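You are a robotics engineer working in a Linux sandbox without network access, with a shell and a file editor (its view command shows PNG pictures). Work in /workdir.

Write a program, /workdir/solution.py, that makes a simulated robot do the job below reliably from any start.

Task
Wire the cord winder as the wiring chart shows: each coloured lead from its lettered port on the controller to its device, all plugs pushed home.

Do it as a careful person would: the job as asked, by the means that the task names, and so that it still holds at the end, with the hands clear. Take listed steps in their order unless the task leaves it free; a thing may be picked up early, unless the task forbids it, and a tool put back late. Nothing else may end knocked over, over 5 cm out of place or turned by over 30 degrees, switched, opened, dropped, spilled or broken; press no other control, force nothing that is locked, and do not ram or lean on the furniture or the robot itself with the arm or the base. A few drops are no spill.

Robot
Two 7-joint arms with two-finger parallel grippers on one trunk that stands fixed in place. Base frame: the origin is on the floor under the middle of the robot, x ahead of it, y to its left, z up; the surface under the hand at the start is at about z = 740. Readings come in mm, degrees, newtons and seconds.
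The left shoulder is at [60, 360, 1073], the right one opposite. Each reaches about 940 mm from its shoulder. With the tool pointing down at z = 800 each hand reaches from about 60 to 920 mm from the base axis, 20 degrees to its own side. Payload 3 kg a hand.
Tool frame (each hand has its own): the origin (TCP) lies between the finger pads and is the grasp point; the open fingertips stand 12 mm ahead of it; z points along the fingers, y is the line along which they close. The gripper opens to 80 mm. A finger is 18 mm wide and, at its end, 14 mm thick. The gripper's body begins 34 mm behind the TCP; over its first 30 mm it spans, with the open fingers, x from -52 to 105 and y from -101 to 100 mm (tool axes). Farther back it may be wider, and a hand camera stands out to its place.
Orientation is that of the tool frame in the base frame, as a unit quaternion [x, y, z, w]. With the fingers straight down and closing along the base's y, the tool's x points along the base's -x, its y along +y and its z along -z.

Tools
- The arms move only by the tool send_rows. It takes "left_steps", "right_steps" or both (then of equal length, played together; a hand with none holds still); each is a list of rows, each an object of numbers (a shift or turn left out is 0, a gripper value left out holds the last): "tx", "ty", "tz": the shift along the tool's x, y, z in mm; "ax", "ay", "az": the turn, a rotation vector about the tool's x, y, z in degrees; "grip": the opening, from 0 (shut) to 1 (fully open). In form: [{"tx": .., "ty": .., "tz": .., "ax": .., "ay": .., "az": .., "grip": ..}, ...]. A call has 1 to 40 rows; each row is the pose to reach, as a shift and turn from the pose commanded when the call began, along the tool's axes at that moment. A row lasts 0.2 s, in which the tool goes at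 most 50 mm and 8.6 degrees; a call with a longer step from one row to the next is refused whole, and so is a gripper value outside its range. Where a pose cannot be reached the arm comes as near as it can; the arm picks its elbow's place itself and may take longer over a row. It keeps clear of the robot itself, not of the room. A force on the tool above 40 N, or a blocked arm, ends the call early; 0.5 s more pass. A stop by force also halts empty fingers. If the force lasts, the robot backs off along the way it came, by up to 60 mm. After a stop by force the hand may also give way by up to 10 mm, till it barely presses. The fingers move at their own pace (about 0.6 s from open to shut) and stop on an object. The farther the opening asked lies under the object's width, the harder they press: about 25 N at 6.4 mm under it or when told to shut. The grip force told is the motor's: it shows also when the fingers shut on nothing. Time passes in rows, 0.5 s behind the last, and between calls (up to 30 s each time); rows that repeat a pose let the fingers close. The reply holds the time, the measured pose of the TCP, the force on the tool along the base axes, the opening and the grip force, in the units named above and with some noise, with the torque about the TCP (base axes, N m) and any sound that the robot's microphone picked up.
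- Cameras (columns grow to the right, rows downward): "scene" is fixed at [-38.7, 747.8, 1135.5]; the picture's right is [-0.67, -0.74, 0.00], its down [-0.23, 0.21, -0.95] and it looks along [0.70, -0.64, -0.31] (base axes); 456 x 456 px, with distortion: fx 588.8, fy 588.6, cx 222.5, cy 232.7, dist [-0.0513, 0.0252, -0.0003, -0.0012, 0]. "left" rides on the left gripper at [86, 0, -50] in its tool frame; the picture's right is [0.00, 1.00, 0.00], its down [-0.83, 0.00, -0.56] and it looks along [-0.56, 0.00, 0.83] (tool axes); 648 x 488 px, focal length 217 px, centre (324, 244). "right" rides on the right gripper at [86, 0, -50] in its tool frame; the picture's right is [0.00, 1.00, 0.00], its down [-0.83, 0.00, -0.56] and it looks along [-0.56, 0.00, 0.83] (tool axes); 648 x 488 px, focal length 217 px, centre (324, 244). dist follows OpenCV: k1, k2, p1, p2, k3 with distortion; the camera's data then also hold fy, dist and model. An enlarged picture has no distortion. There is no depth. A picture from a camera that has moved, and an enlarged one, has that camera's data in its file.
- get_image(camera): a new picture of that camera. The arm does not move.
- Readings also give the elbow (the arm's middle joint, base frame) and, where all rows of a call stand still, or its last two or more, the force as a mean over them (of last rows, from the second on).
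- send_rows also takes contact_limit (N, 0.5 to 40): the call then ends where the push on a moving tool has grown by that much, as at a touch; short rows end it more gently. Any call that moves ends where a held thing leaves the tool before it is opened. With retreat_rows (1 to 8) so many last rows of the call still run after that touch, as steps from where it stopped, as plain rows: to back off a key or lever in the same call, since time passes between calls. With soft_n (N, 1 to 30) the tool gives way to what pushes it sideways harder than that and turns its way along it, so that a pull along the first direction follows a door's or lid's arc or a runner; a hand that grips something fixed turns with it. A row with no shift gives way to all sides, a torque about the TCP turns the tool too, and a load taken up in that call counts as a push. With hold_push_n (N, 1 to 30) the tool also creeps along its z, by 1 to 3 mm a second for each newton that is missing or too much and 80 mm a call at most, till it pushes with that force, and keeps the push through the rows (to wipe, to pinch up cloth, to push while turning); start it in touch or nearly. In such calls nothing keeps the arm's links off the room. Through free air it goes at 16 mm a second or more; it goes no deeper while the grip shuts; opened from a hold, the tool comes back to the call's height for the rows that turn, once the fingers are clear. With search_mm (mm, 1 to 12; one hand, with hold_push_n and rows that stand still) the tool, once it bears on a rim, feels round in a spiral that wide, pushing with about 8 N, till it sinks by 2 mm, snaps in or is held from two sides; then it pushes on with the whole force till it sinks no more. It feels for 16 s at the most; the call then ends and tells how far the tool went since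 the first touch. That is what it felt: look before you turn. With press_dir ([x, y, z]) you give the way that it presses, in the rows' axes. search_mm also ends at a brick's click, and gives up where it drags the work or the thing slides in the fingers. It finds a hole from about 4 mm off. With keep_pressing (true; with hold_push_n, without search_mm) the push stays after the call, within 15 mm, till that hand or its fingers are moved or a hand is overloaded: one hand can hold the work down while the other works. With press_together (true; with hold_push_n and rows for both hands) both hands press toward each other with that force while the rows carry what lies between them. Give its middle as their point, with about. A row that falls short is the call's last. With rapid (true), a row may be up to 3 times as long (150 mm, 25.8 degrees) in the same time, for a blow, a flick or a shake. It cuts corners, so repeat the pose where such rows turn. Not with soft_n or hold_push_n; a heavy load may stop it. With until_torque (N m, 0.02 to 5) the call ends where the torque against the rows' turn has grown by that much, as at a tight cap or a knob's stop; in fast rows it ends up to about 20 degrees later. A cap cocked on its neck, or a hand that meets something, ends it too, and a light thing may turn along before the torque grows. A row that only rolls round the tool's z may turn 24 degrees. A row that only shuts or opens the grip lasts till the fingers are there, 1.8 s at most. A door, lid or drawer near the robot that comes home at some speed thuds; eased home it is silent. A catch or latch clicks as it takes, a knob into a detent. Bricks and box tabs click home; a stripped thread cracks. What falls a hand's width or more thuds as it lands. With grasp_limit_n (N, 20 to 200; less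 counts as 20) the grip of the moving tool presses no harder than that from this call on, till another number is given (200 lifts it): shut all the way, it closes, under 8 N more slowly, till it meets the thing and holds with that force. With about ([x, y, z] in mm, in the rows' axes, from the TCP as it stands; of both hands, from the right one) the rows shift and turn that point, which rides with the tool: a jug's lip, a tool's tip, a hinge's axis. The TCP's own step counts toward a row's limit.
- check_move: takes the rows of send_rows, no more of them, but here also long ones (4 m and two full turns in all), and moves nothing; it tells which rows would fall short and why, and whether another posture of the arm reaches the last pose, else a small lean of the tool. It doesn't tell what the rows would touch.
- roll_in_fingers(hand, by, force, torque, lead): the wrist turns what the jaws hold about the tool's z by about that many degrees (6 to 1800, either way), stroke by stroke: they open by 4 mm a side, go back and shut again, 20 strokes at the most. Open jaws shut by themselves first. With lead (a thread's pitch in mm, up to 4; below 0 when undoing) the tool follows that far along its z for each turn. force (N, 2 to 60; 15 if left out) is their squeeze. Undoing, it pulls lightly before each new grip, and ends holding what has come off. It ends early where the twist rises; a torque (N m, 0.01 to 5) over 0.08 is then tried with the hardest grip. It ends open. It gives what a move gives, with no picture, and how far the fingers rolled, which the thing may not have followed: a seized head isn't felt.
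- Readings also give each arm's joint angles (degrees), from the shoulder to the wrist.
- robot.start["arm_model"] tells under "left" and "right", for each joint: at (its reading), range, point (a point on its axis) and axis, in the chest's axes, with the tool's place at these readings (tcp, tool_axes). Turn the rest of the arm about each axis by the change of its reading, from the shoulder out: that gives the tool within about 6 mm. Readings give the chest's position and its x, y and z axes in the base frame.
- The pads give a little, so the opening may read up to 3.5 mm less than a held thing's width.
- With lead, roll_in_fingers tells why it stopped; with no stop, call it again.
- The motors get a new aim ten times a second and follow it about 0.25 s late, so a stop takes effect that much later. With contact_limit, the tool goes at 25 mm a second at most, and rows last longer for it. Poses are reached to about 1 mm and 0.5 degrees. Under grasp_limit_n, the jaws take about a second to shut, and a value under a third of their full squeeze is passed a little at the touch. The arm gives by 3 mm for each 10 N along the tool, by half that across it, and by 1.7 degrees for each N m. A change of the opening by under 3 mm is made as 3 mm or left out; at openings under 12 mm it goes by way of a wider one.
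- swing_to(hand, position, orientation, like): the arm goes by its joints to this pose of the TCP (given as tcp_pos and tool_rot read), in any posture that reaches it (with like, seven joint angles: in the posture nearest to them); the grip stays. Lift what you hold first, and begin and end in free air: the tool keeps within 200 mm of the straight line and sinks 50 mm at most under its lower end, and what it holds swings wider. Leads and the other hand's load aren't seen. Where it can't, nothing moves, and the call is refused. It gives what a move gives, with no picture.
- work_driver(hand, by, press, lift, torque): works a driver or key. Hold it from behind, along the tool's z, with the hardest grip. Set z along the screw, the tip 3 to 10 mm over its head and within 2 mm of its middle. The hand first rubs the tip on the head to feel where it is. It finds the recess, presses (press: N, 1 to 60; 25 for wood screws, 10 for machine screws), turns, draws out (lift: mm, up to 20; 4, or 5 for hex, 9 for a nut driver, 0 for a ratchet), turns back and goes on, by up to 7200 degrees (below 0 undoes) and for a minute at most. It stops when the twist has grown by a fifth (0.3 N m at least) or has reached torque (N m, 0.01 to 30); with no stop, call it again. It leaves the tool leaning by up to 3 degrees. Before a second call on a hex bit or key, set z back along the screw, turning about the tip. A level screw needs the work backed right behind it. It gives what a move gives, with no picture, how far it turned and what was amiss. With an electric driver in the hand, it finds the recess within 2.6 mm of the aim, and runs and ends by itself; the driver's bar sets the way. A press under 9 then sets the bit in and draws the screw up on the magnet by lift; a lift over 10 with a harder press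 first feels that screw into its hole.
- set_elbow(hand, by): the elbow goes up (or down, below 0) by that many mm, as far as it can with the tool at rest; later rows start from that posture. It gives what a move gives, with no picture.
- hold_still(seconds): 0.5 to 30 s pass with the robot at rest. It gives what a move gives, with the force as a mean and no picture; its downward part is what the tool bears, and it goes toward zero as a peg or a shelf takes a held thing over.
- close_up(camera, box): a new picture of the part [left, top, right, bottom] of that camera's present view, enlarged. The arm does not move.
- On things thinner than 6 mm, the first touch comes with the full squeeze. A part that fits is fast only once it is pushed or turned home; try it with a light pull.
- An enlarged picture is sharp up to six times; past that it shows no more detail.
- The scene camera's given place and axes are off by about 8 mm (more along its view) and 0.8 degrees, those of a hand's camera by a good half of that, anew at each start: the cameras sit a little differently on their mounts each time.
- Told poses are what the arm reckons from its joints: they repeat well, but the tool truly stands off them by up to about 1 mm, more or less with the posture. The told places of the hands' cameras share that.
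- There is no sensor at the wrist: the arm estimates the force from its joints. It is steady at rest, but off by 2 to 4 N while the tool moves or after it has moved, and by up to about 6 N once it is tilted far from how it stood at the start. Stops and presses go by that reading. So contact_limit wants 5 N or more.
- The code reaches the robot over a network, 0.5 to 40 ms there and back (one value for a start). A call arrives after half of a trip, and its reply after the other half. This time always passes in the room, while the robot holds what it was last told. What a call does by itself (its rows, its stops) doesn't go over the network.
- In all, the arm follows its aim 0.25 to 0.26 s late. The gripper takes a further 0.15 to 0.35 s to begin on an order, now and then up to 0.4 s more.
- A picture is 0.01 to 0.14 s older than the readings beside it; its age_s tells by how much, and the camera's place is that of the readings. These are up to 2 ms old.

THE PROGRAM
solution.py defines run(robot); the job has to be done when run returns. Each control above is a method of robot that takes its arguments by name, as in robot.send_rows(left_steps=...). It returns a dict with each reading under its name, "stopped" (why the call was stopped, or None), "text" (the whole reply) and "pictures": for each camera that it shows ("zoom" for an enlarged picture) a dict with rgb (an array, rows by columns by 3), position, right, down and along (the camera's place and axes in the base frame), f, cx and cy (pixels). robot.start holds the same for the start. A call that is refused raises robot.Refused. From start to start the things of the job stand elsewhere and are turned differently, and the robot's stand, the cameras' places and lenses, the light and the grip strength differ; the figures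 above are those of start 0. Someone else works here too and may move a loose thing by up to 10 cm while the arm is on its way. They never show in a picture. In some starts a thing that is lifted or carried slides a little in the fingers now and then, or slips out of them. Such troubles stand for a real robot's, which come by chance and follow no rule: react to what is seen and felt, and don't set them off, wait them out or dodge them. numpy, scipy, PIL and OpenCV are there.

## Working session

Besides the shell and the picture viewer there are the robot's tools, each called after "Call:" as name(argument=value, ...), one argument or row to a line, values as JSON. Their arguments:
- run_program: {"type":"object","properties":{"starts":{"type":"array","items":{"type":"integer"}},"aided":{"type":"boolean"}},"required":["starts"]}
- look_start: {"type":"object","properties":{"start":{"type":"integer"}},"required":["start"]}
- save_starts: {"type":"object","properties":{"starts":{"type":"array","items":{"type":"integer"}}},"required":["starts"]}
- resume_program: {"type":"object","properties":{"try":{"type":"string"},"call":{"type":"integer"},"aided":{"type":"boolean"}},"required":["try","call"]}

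Start 0 reads:
time: 0.0
left_tcp_pos: [477.7, 234.0, 1063.9]
left_tool_rot: [0.0, 1.0, 0.0, 0.0]
left_ft_force: [0.0, 0.0, 0.0]
left_ft_torque: [0.0, 0.0, 0.0]
left_width: 80.1
left_grip_force: 0.1
left_joint angles: [8.4, -18.9, 8.0, 139.8, 3.0, 58.9, 14.4]
left_elbow: [34.1, 351.9, 1397.8]
right_tcp_pos: [612.9, -125.4, 1099.5]
right_tool_rot: [0.0, 1.0, 0.0, 0.0]
right_ft_force: [0.0, 0.0, 0.0]
right_ft_torque: [0.0, 0.0, 0.0]
right_width: 80.1
right_grip_force: 0.0
right_joint angles: [18.1, 8.0, 5.1, 104.1, -0.7, 67.9, 23.5]
right_elbow: [176.8, -314.1, 1374.0]
chest position: [0.0, -0.1, 1073.0]
chest axes: [[1.0, 0.0, 0.0], [0.0, 1.0, 0.0], [0.0, 0.0, 1.0]]
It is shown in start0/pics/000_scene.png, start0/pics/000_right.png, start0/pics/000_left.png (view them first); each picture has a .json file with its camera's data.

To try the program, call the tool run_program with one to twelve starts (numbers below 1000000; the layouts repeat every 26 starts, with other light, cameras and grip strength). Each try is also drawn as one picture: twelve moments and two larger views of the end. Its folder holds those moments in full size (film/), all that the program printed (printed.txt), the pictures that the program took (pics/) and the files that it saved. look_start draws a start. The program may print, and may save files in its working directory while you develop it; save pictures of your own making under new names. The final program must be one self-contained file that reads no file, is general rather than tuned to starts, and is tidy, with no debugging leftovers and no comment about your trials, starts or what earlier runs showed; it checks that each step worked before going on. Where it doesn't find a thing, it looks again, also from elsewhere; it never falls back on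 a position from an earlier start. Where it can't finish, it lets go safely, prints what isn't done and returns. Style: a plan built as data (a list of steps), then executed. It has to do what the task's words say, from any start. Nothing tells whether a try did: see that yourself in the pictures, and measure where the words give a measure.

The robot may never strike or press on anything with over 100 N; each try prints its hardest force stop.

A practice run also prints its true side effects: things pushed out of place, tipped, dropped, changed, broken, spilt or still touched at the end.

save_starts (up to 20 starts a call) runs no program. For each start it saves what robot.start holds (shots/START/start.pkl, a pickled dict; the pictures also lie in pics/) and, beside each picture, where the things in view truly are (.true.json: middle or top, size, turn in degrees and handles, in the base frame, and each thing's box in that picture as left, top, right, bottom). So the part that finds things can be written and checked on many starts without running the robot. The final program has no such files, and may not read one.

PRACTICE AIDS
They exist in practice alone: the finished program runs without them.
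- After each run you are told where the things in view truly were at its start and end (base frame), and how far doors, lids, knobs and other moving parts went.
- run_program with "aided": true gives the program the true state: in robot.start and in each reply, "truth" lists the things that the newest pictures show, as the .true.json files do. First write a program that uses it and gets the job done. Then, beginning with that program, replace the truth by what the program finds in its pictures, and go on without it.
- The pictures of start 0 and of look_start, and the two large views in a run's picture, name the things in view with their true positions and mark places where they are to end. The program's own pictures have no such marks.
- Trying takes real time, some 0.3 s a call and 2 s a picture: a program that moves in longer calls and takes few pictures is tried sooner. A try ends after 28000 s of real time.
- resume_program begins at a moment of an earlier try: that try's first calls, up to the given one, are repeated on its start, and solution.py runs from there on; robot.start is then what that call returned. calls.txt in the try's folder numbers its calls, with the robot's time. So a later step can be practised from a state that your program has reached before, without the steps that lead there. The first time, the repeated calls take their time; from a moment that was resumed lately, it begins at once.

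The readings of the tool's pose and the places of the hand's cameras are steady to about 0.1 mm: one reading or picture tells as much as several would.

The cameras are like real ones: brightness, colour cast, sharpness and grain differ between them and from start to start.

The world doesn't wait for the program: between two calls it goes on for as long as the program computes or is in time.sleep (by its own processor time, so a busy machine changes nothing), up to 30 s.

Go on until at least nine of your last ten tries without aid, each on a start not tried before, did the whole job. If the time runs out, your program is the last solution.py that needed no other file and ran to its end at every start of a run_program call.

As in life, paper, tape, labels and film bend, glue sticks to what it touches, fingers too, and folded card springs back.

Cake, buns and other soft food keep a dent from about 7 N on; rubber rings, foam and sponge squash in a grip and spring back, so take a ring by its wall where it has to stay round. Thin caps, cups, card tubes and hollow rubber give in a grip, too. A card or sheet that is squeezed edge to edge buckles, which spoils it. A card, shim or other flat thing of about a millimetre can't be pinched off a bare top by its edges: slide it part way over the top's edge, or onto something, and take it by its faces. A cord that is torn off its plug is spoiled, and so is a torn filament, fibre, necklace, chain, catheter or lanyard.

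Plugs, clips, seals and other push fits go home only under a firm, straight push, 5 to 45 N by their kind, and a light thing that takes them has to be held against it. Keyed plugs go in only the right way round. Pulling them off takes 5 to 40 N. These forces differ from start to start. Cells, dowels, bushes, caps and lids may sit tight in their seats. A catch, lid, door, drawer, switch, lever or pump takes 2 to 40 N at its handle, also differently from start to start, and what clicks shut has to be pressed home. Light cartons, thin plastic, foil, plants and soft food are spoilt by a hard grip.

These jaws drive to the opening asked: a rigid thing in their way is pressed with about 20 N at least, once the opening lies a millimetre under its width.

```bash
cd /workdir; ls -laR . | head -50; for f in start0/pics/*.json; do echo $f; cat $f; echo; done; nproc; free -g
```

```text
.:
total 16
drwxr-xr-x  4 agent agent 4096 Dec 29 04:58 .
drwxr-xr-x 22 root  root  4096 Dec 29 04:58 ..
drwxr-xr-x  2 agent agent 4096 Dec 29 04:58 pics
drwxr-xr-x  3 agent agent 4096 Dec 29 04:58 start0

./pics:
total 8
drwxr-xr-x 2 agent agent 4096 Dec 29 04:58 .
drwxr-xr-x 4 agent agent 4096 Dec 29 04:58 ..

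./start0:
total 12
drwxr-xr-x 3 agent agent 4096 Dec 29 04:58 .
drwxr-xr-x 4 agent agent 4096 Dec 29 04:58 ..
drwxr-xr-x 2 agent agent 4096 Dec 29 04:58 pics

./start0/pics:
total 1080
drwxr-xr-x 2 agent agent   4096 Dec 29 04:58 .
drwxr-xr-x 3 agent agent   4096 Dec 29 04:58 ..
-rw-r--r-- 1 agent agent    193 Jan  1  1970 000_left.json
-rw-r--r-- 1 agent agent 386389 Jan  1  1970 000_left.png
-rw-r--r-- 1 agent agent    194 Jan  1  1970 000_right.json
-rw-r--r-- 1 agent agent 401548 Jan  1  1970 000_right.png
-rw-r--r-- 1 agent agent    277 Jan  1  1970 000_scene.json
-rw-r--r-- 1 agent agent 289404 Jan  1  1970 000_scene.png
start0/pics/000_left.json
{"position": [390.8, 233.7, 1114.2], "right": [0.0006, 1.0, 0.0005], "down": [0.8273, -0.0007, 0.5618], "along": [0.5618, 0.0001, -0.8273], "f": 217.1, "cx": 324.0, "cy": 244.0, "age_s": 0.095}
start0/pics/000_right.json
{"position": [528.1, -125.7, 1149.2], "right": [0.0005, 1.0, 0.0009], "down": [0.8277, -0.0009, 0.5611], "along": [0.5611, 0.0004, -0.8277], "f": 217.1, "cx": 324.0, "cy": 244.0, "age_s": 0.109}
start0/pics/000_scene.json
{"position": [-38.7, 747.8, 1135.5], "right": [-0.6723, -0.7403, 0.0], "down": [-0.2262, 0.2054, -0.9522], "along": [0.7049, -0.6402, -0.3055], "f": 588.8, "cx": 222.5, "cy": 232.7, "fy": 588.6, "dist": [-0.0513, 0.0252, -0.0003, -0.0012, 0], "model": "radial", "age_s": 0.089}
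2
               total        used        free      shared  buff/cache   available
Mem:               3           0           3           0           0           3
Swap:              0           0           0
```

View /workdir/start0/pics/000_scene.png

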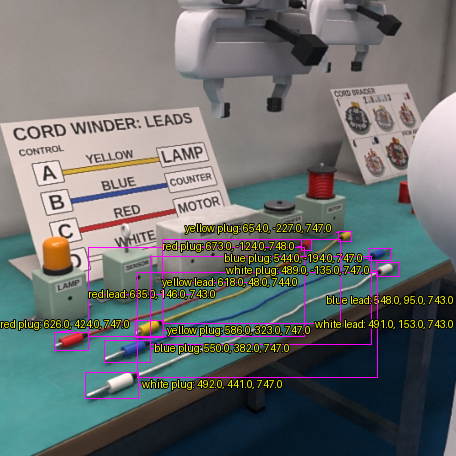

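View /workdir/start0/pics/000_right.png

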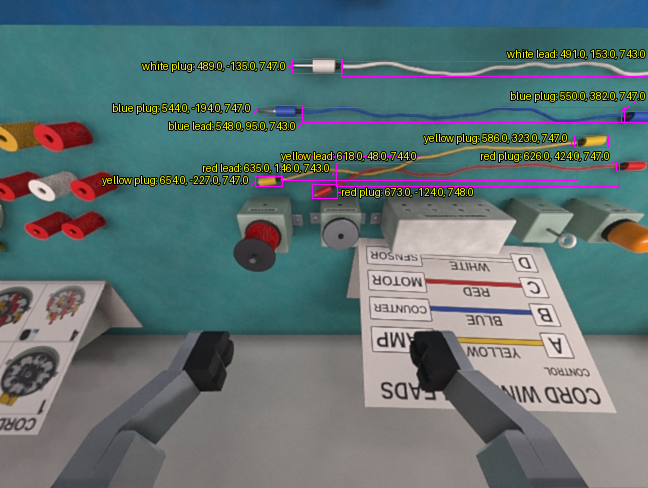

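View /workdir/start0/pics/000_left.png

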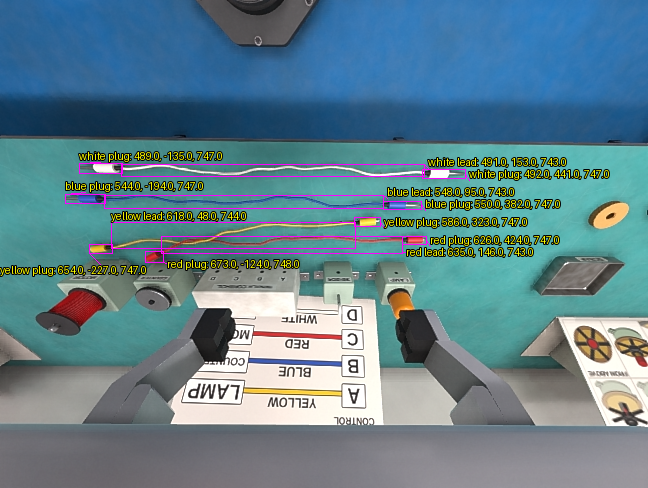

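Call:
save_starts(
  starts=[0,1,2,3,4,5,6,7,8,9,10,11,12],
)

```text
shots/0: start.pkl, pics/000_scene.true.json, pics/000_right.true.json, pics/000_left.true.json
shots/1: start.pkl, pics/000_scene.true.json, pics/000_right.true.json, pics/000_left.true.json
shots/2: start.pkl, pics/000_scene.true.json, pics/000_right.true.json, pics/000_left.true.json
shots/3: start.pkl, pics/000_scene.true.json, pics/000_right.true.json, pics/000_left.true.json
shots/4: start.pkl, pics/000_scene.true.json, pics/000_right.true.json, pics/000_left.true.json
shots/5: start.pkl, pics/000_scene.true.json, pics/000_right.true.json, pics/000_left.true.json
shots/6: start.pkl, pics/000_scene.true.json, pics/000_right.true.json, pics/000_left.true.json
shots/7: start.pkl, pics/000_scene.true.json, pics/000_right.true.json, pics/000_left.true.json
shots/8: start.pkl, pics/000_scene.true.json, pics/000_right.true.json, pics/000_left.true.json
shots/9: start.pkl, pics/000_scene.true.json, pics/000_right.true.json, pics/000_left.true.json
shots/10: start.pkl, pics/000_scene.true.json, pics/000_right.true.json, pics/000_left.true.json
shots/11: start.pkl, pics/000_scene.true.json, pics/000_right.true.json, pics/000_left.true.json
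shots/12: start.pkl, pics/000_scene.true.json, pics/000_right.true.json, pics/000_left.true.json
```

Call:
look_start(
  start=1,
)

```text
time: 0.0
left_tcp_pos: [622.8, 263.3, 1048.7]
left_tool_rot: [0.001, 1.0, 0.001, -0.001]
left_ft_force: [0.0, 0.0, 0.0]
left_ft_torque: [0.0, 0.0, 0.0]
left_width: 80.0
left_grip_force: 0.2
left_joint angles: [5.2, 5.2, 4.6, 115.4, -0.6, 59.5, 10.0]
left_elbow: [168.9, 343.0, 1379.9]
right_tcp_pos: [603.3, -292.9, 1041.1]
right_tool_rot: [0.0, 1.0, 0.0, 0.001]
right_ft_force: [0.0, 0.0, 0.0]
right_ft_torque: [0.0, 0.0, 0.0]
right_width: 80.0
right_grip_force: 0.1
right_joint angles: [5.3, 1.7, 1.8, 121.1, 0.0, 57.2, 7.0]
right_elbow: [150.9, -349.2, 1386.0]
chest position: [-0.1, -0.0, 1072.9]
chest axes: [[1.0, -0.0002, 0.0], [0.0002, 1.0, 0.0], [0.0, 0.0, 1.0]]
pictures: runs/002_start1/pics/000_scene.png, runs/002_start1/pics/000_right.png, runs/002_start1/pics/000_left.png
```

```bash
cd /workdir; ls shots/0 shots/0/pics; cat shots/0/pics/000_left.true.json; echo; python3 -c "
import pickle
s=pickle.load(open('shots/0/start.pkl','rb'))
for k,v in s.items():
    if k=='pictures':
        for c,p in v.items(): print(c,{a:(b if a!='rgb' else b.shape) for a,b in p.items()})
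    else: print(k,v)
"; python3 -c "import cv2,scipy,numpy,PIL,sys;print(cv2.__version__,scipy.__version__,numpy.__version__,PIL.__version__,sys.version)"; pip list 2>/dev/null; fc-list | head
```

```text
shots/0:
pics
start.pkl

shots/0/pics:
000_left.json
000_left.png
000_left.true.json
000_right.json
000_right.png
000_right.true.json
000_scene.json
000_scene.png
000_scene.true.json
{"time_s": 0.0, "things": [{"name": "red lead", "centre": [635.0, 146.0, 743.0], "corners": [[663.0, -103.0, 748.0], [626.0, 401.0, 747.0], [626.0, 401.0, 747.0], [663.0, -103.0, 748.0]], "top_z": 749.0, "box": [161, 236, 402, 253]}, {"name": "red plug", "centre": [626.0, 424.0, 747.0], "size": [15.0, 15.0, 50.0], "yaw": 2.0, "tilt": 90, "foot_top_z": [739.0, 756.0], "box": [402, 236, 426, 244]}, {"name": "red plug", "centre": [673.0, -124.0, 748.0], "size": [15.0, 15.0, 50.0], "yaw": -144.0, "tilt": 89, "foot_top_z": [739.0, 757.0], "box": [145, 251, 163, 262]}, {"name": "blue lead", "centre": [548.0, 95.0, 743.0], "corners": [[544.0, -161.0, 747.0], [550.0, 349.0, 747.0], [550.0, 349.0, 747.0], [544.0, -161.0, 747.0]], "top_z": 747.0, "box": [104, 195, 383, 208]}, {"name": "blue plug", "centre": [550.0, 382.0, 747.0], "size": [15.0, 15.0, 70.0], "yaw": 1.0, "tilt": 90, "foot_top_z": [740.0, 755.0], "box": [383, 201, 421, 209]}, {"name": "blue plug", "centre": [544.0, -194.0, 747.0], "size": [15.0, 15.0, 70.0], "yaw": 1.0, "tilt": 90, "foot_top_z": [740.0, 755.0], "box": [65, 194, 105, 203]}, {"name": "yellow lead", "centre": [618.0, 48.0, 744.0], "corners": [[651.0, -204.0, 747.0], [588.0, 300.0, 747.0], [588.0, 300.0, 747.0], [651.0, -204.0, 747.0]], "top_z": 747.0, "box": [111, 222, 355, 248]}, {"name": "yellow plug", "centre": [586.0, 323.0, 747.0], "size": [15.0, 15.0, 50.0], "yaw":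 -174.0, "tilt": 90, "foot_top_z": [739.0, 756.0], "box": [354, 217, 380, 226]}, {"name": "yellow plug", "centre": [654.0, -227.0, 747.0], "size": [15.0, 15.0, 50.0], "yaw": 9.0, "tilt": 90, "foot_top_z": [739.0, 756.0], "box": [89, 244, 112, 253]}, {"name": "white lead", "centre": [491.0, 153.0, 743.0], "corners": [[489.0, -102.0, 747.0], [492.0, 408.0, 747.0], [492.0, 408.0, 747.0], [489.0, -102.0, 747.0]], "top_z": 747.0, "box": [121, 164, 424, 176]}, {"name": "white plug", "centre": [492.0, 441.0, 747.0], "size": [15.0, 15.0, 70.0], "yaw": 1.0, "tilt": 90, "foot_top_z": [739.0, 755.0], "box": [422, 169, 465, 178]}, {"name": "white plug", "centre": [489.0, -135.0, 747.0], "size": [15.0, 15.0, 70.0], "yaw": 175.0, "tilt": 90, "foot_top_z": [740.0, 755.0], "box": [79, 163, 122, 173]}]}
stopped None
text time: 0.0
left_tcp_pos: [477.7, 234.0, 1063.9]
left_tool_rot: [0.0, 1.0, 0.0, 0.0]
left_ft_force: [0.0, 0.0, 0.0]
left_ft_torque: [0.0, 0.0, 0.0]
left_width: 80.1
left_grip_force: 0.1
left_joint angles: [8.4, -18.9, 8.0, 139.8, 3.0, 58.9, 14.4]
left_elbow: [34.1, 351.9, 1397.8]
right_tcp_pos: [612.9, -125.4, 1099.5]
right_tool_rot: [0.0, 1.0, 0.0, 0.0]
right_ft_force: [0.0, 0.0, 0.0]
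right_ft_torque: [0.0, 0.0, 0.0]
right_width: 80.1
right_grip_force: 0.0
right_joint angles: [18.1, 8.0, 5.1, 104.1, -0.7, 67.9, 23.5]
right_elbow: [176.8, -314.1, 1374.0]
chest position: [0.0, -0.1, 1073.0]
chest axes: [[1.0, 0.0, 0.0], [0.0, 1.0, 0.0], [0.0, 0.0, 1.0]]
time 0.0
left_tcp_pos [477.7, 234.0, 1063.9]
left_tool_rot [0.0, 1.0, 0.0, 0.0]
left_ft_force [0.0, 0.0, 0.0]
left_ft_torque [0.0, 0.0, 0.0]
left_width 80.1
left_grip_force 0.1
left_joint angles [8.4, -18.9, 8.0, 139.8, 3.0, 58.9, 14.4]
left_elbow [34.1, 351.9, 1397.8]
right_tcp_pos [612.9, -125.4, 1099.5]
right_tool_rot [0.0, 1.0, 0.0, 0.0]
right_ft_force [0.0, 0.0, 0.0]
right_ft_torque [0.0, 0.0, 0.0]
right_width 80.1
right_grip_force 0.0
right_joint angles [18.1, 8.0, 5.1, 104.1, -0.7, 67.9, 23.5]
right_elbow [176.8, -314.1, 1374.0]
chest position [0.0, -0.1, 1073.0]
chest axes [[1.0, 0.0, 0.0], [0.0, 1.0, 0.0], [0.0, 0.0, 1.0]]
scene {'position': array([ -38.7,  747.8, 1135.5]), 'right': array([-0.6723, -0.7403,  0.    ]), 'down': array([-0.2262,  0.2054, -0.9522]), 'along': array([ 0.7049, -0.6402, -0.3055]), 'f': 588.8, 'cx': 222.5, 'cy': 232.7, 'fy': 588.6, 'dist': array([-0.0513,  0.0252, -0.0003, -0.0012,  0.    ]), 'model': 'radial', 'age_s': 0.089, 'rgb': (456, 456, 3)}
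right {'position': array([ 528.1, -125.7, 1149.2]), 'right': array([5.e-04, 1.e+00, 9.e-04]), 'down': array([ 0.8277, -0.0009,  0.5611]), 'along': array([ 5.611e-01,  4.000e-04, -8.277e-01]), 'f': 217.1, 'cx': 324.0, 'cy': 244.0, 'age_s': 0.109, 'rgb': (488, 648, 3)}
left {'position': array([ 390.8,  233.7, 1114.2]), 'right': array([6.e-04, 1.e+00, 5.e-04]), 'down': array([ 8.273e-01, -7.000e-04,  5.618e-01]), 'along': array([ 5.618e-01,  1.000e-04, -8.273e-01]), 'f': 217.1, 'cx': 324.0, 'cy': 244.0, 'age_s': 0.095, 'rgb': (488, 648, 3)}
arm_model {'left': {'at': [8.4, -18.89, 7.96, 139.8, 3.0, 58.93, 14.38], 'range': [[-164.0, 164.0], [-99.0, 99.0], [-164.0, 164.0], [6.0, 174.0], [-164.0, 164.0], [-33.0, 179.0], [-209.0, 119.0]], 'point': [[60.0, 360.0, 0.0], [60.0, 360.0, 0.0], [-41.2, 374.9, 299.0], [33.6, 352.4, 325.4], [392.4, 255.9, 198.0], [392.4, 255.9, 198.0], [477.6, 234.0, 91.0]], 'axis': [[0.0, 0.0, -1.0], [0.1461, 0.9893, 0.0], [0.3203, -0.0473, -0.9461], [0.2743, 0.9606, 0.0448], [-0.8299, 0.2129, 0.5157], [0.2485, 0.9686, 0.0], [-0.0003, 0.0001, 1.0]], 'slides': [False, False, False, False, False, False, False], 'tcp': [477.7, 234.0, -9.0], 'tool_axes': [[-1.0, 0.0, -0.0003], [0.0, 1.0, -0.0001], [0.0003, -0.0001, -1.0]]}, 'right': {'at': [18.14, 8.04, 5.12, 104.06, -0.73, 67.93, 23.49], 'range': [[-164.0, 164.0], [-99.0, 99.0], [-164.0, 164.0], [6.0, 174.0], [-164.0, 164.0], [-33.0, 179.0], [-209.0, 119.0]], 'point': [[60.0, -360.0, 0.0], [60.0, -360.0, 0.0], [102.0, -346.2, 312.9], [177.0, -313.9, 301.4], [532.3, -160.7, 233.6], [532.3, -160.7, 233.6], [613.0, -125.6, 126.6]], 'axis': [[0.0, 0.0, 1.0], [-0.3113, 0.9503, 0.0], [0.1329, 0.0436, 0.9902], [-0.394, 0.919, 0.0125], [0.8499, 0.3695, -0.3758], [-0.3985, 0.9172, 0.0006], [-0.0002, 0.0006, -1.0]],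 'slides': [False, False, False, False, False, False, False], 'tcp': [612.9, -125.5, 26.6], 'tool_axes': [[-1.0, 0.0001, 0.0002], [0.0001, 1.0, 0.0006], [-0.0002, 0.0006, -1.0]]}}
4.12.0 1.16.1 2.3.5 12.3.0 3.13.15 (main, Aug  5 2026, 12:25:43) [GCC 15.3.0]bash: fc-list: command not found
```

Call:
save_starts(
  starts=[13,14,15,16,17,18,19,20,21,22,23,24,25],
)

```text
shots/13: start.pkl, pics/000_scene.true.json, pics/000_right.true.json, pics/000_left.true.json
shots/14: start.pkl, pics/000_scene.true.json, pics/000_right.true.json, pics/000_left.true.json
shots/15: start.pkl, pics/000_scene.true.json, pics/000_right.true.json, pics/000_left.true.json
shots/16: start.pkl, pics/000_scene.true.json, pics/000_right.true.json, pics/000_left.true.json
shots/17: start.pkl, pics/000_scene.true.json, pics/000_right.true.json, pics/000_left.true.json
shots/18: start.pkl, pics/000_scene.true.json, pics/000_right.true.json, pics/000_left.true.json
shots/19: start.pkl, pics/000_scene.true.json, pics/000_right.true.json, pics/000_left.true.json
shots/20: start.pkl, pics/000_scene.true.json, pics/000_right.true.json, pics/000_left.true.json
shots/21: start.pkl, pics/000_scene.true.json, pics/000_right.true.json, pics/000_left.true.json
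shots/22: start.pkl, pics/000_scene.true.json, pics/000_right.true.json, pics/000_left.true.json
shots/23: start.pkl, pics/000_scene.true.json, pics/000_right.true.json, pics/000_left.true.json
shots/24: start.pkl, pics/000_scene.true.json, pics/000_right.true.json, pics/000_left.true.json
shots/25: start.pkl, pics/000_scene.true.json, pics/000_right.true.json, pics/000_left.true.json
```

```bash
cd /workdir; mkdir -p dev; cat > dev/mont.py <<'E'
import pickle,numpy as np,cv2
S=[pickle.load(open(f'shots/{i}/start.pkl','rb')) for i in range(26)]
for k in range(3):
    ims=[S[i]['pictures']['scene']['rgb'].copy() for i in range(k*9,min(26,k*9+9))]
    for j,im in enumerate(ims): cv2.putText(im,str(k*9+j),(5,25),0,0.9,(255,255,0),2)
    while len(ims)<9: ims.append(ims[0]*0)
    m=np.vstack([np.hstack(ims[r*3:r*3+3]) for r in range(3)])
    cv2.imwrite(f'dev/m_scene{k}.png',m[...,::-1])
for cam in ['left','right']:
  for k in range(3):
    ims=[S[i]['pictures'][cam]['rgb'].copy() for i in range(k*9,min(26,k*9+9))]
    for j,im in enumerate(ims): cv2.putText(im,str(k*9+j),(5,25),0,0.9,(255,255,0),2)
    while len(ims)<9: ims.append(ims[0]*0)
    m=np.vstack([np.hstack(ims[r*3:r*3+3]) for r in range(3)])
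    cv2.imwrite(f'dev/m_{cam}{k}.png',m[...,::-1])
for i,s in enumerate(S): print(i,s['left_tcp_pos'],s['right_tcp_pos'],s['chest position'],s['pictures']['scene']['position'],s['pictures']['left']['f'],s['pictures']['right']['f'])
E
python3 dev/mont.py
```

```text
0 [477.7, 234.0, 1063.9] [612.9, -125.4, 1099.5] [0.0, -0.1, 1073.0] [ -38.7  747.8 1135.5] 217.1 217.1
1 [622.8, 263.3, 1048.7] [603.3, -292.9, 1041.1] [-0.1, -0.0, 1072.9] [-114.3 -972.8 1173.4] 217.1 217.1
2 [541.4, 140.7, 1037.3] [506.5, -262.2, 1065.8] [0.1, 0.0, 1072.8] [  32.2  666.6 1265.9] 217.1 217.1
3 [547.1, 122.8, 1030.7] [615.1, -305.3, 1020.3] [-0.1, 0.0, 1073.0] [ -340.7 -1430.4  1180.9] 217.1 217.1
4 [658.0, 162.7, 1124.9] [432.3, -285.3, 1123.7] [-0.0, -0.2, 1072.8] [ -274.2 -1330.7  1339.8] 217.1 217.1
5 [489.9, 270.2, 1108.6] [504.6, -211.5, 1118.9] [-0.0, -0.0, 1073.0] [ -75.   963.7 1314.5] 217.1 217.1
6 [522.8, 152.3, 1123.7] [597.9, -233.7, 1118.7] [-0.1, -0.3, 1072.9] [ 131.8  542.4 1460.6] 217.1 217.1
7 [528.9, 321.4, 1080.8] [499.6, -181.3, 1103.0] [-0.1, -0.0, 1072.9] [ 277.1 1059.2 1598.3] 217.1 217.1
8 [490.3, 167.1, 1120.7] [591.5, -311.3, 1040.0] [0.0, 0.1, 1072.9] [  35.5 -539.9 1397.1] 217.1 217.1
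9 [468.3, 213.4, 1090.8] [582.8, -219.2, 1084.1] [0.1, -0.1, 1073.0] [  72.6  715.7 1102.9] 217.1 217.1
10 [591.1, 190.7, 1106.6] [622.0, -317.4, 1076.7] [0.0, -0.1, 1073.1] [  84.6 -787.5 1143.5] 217.1 217.1
11 [425.9, 292.1, 1054.1] [634.2, -248.4, 1019.4] [-0.1, 0.0, 1073.2] [-452.2  958.1 1756.2] 217.1 217.1
12 [534.2, 191.8, 1111.3] [519.6, -292.7, 1113.6] [0.0, 0.2, 1072.9] [ 131.2  644.8 1166.9] 217.1 217.1
13 [633.9, 194.6, 1070.1] [481.9, -264.3, 1040.8] [0.0, 0.0, 1073.0] [-245.4 1320.2 1206.7] 217.1 217.1
14 [518.3, 190.3, 1108.1] [581.8, -293.9, 1083.4] [0.1, -0.0, 1073.0] [ 143.8 -757.5 1136.6] 217.1 217.1
15 [546.1, 248.9, 1125.9] [582.7, -120.8, 1086.0] [-0.1, 0.1, 1073.0] [ 388.9  845.4 1390.8] 217.1 217.1
16 [496.2, 257.1, 1031.5] [564.8, -192.0, 1127.6] [-0.1, 0.1, 1072.9] [   8.2 -568.9 1408.2] 217.1 217.1
17 [609.6, 220.5, 1036.2] [574.3, -380.7, 1079.7] [0.0, 0.1, 1073.0] [  97.8  611.2 1109. ] 217.1 217.1
18 [466.6, 237.2, 1112.2] [586.9, -331.2, 1019.2] [0.0, -0.2, 1073.0] [-257.3 1161.3 1501.8] 217.1 217.1
19 [568.5, 132.8, 1077.4] [551.4, -361.3, 1128.5] [0.1, 0.2, 1073.0] [  63.   562.7 1275.5] 217.1 217.1
20 [594.7, 250.7, 1050.8] [548.7, -212.1, 1080.7] [0.1, -0.0, 1073.0] [ 175.4 -605.8 1360.8] 217.1 217.1
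21 [615.0, 330.6, 1128.3] [495.9, -147.6, 1115.5] [-0.0, 0.2, 1073.2] [-130.7 1011.7 1139. ] 217.1 217.1
22 [615.9, 312.5, 1127.8] [550.9, -228.5, 1092.7] [-0.1, 0.1, 1073.1] [-299.  1093.9 1739.5] 217.1 217.1
23 [581.8, 302.0, 1023.5] [528.0, -179.0, 1106.8] [0.1, 0.0, 1073.0] [ 261.1 -701.7 1281.2] 217.1 217.1
24 [587.2, 247.4, 1094.8] [559.1, -289.3, 1023.9] [-0.1, 0.0, 1073.0] [ 509.3 -373.2 1729.4] 217.1 217.1
25 [644.3, 164.8, 1124.5] [472.3, -241.4, 1051.7] [-0.0, 0.0, 1073.0] [ 294.  -178.6 1805.4] 217.1 217.1
```

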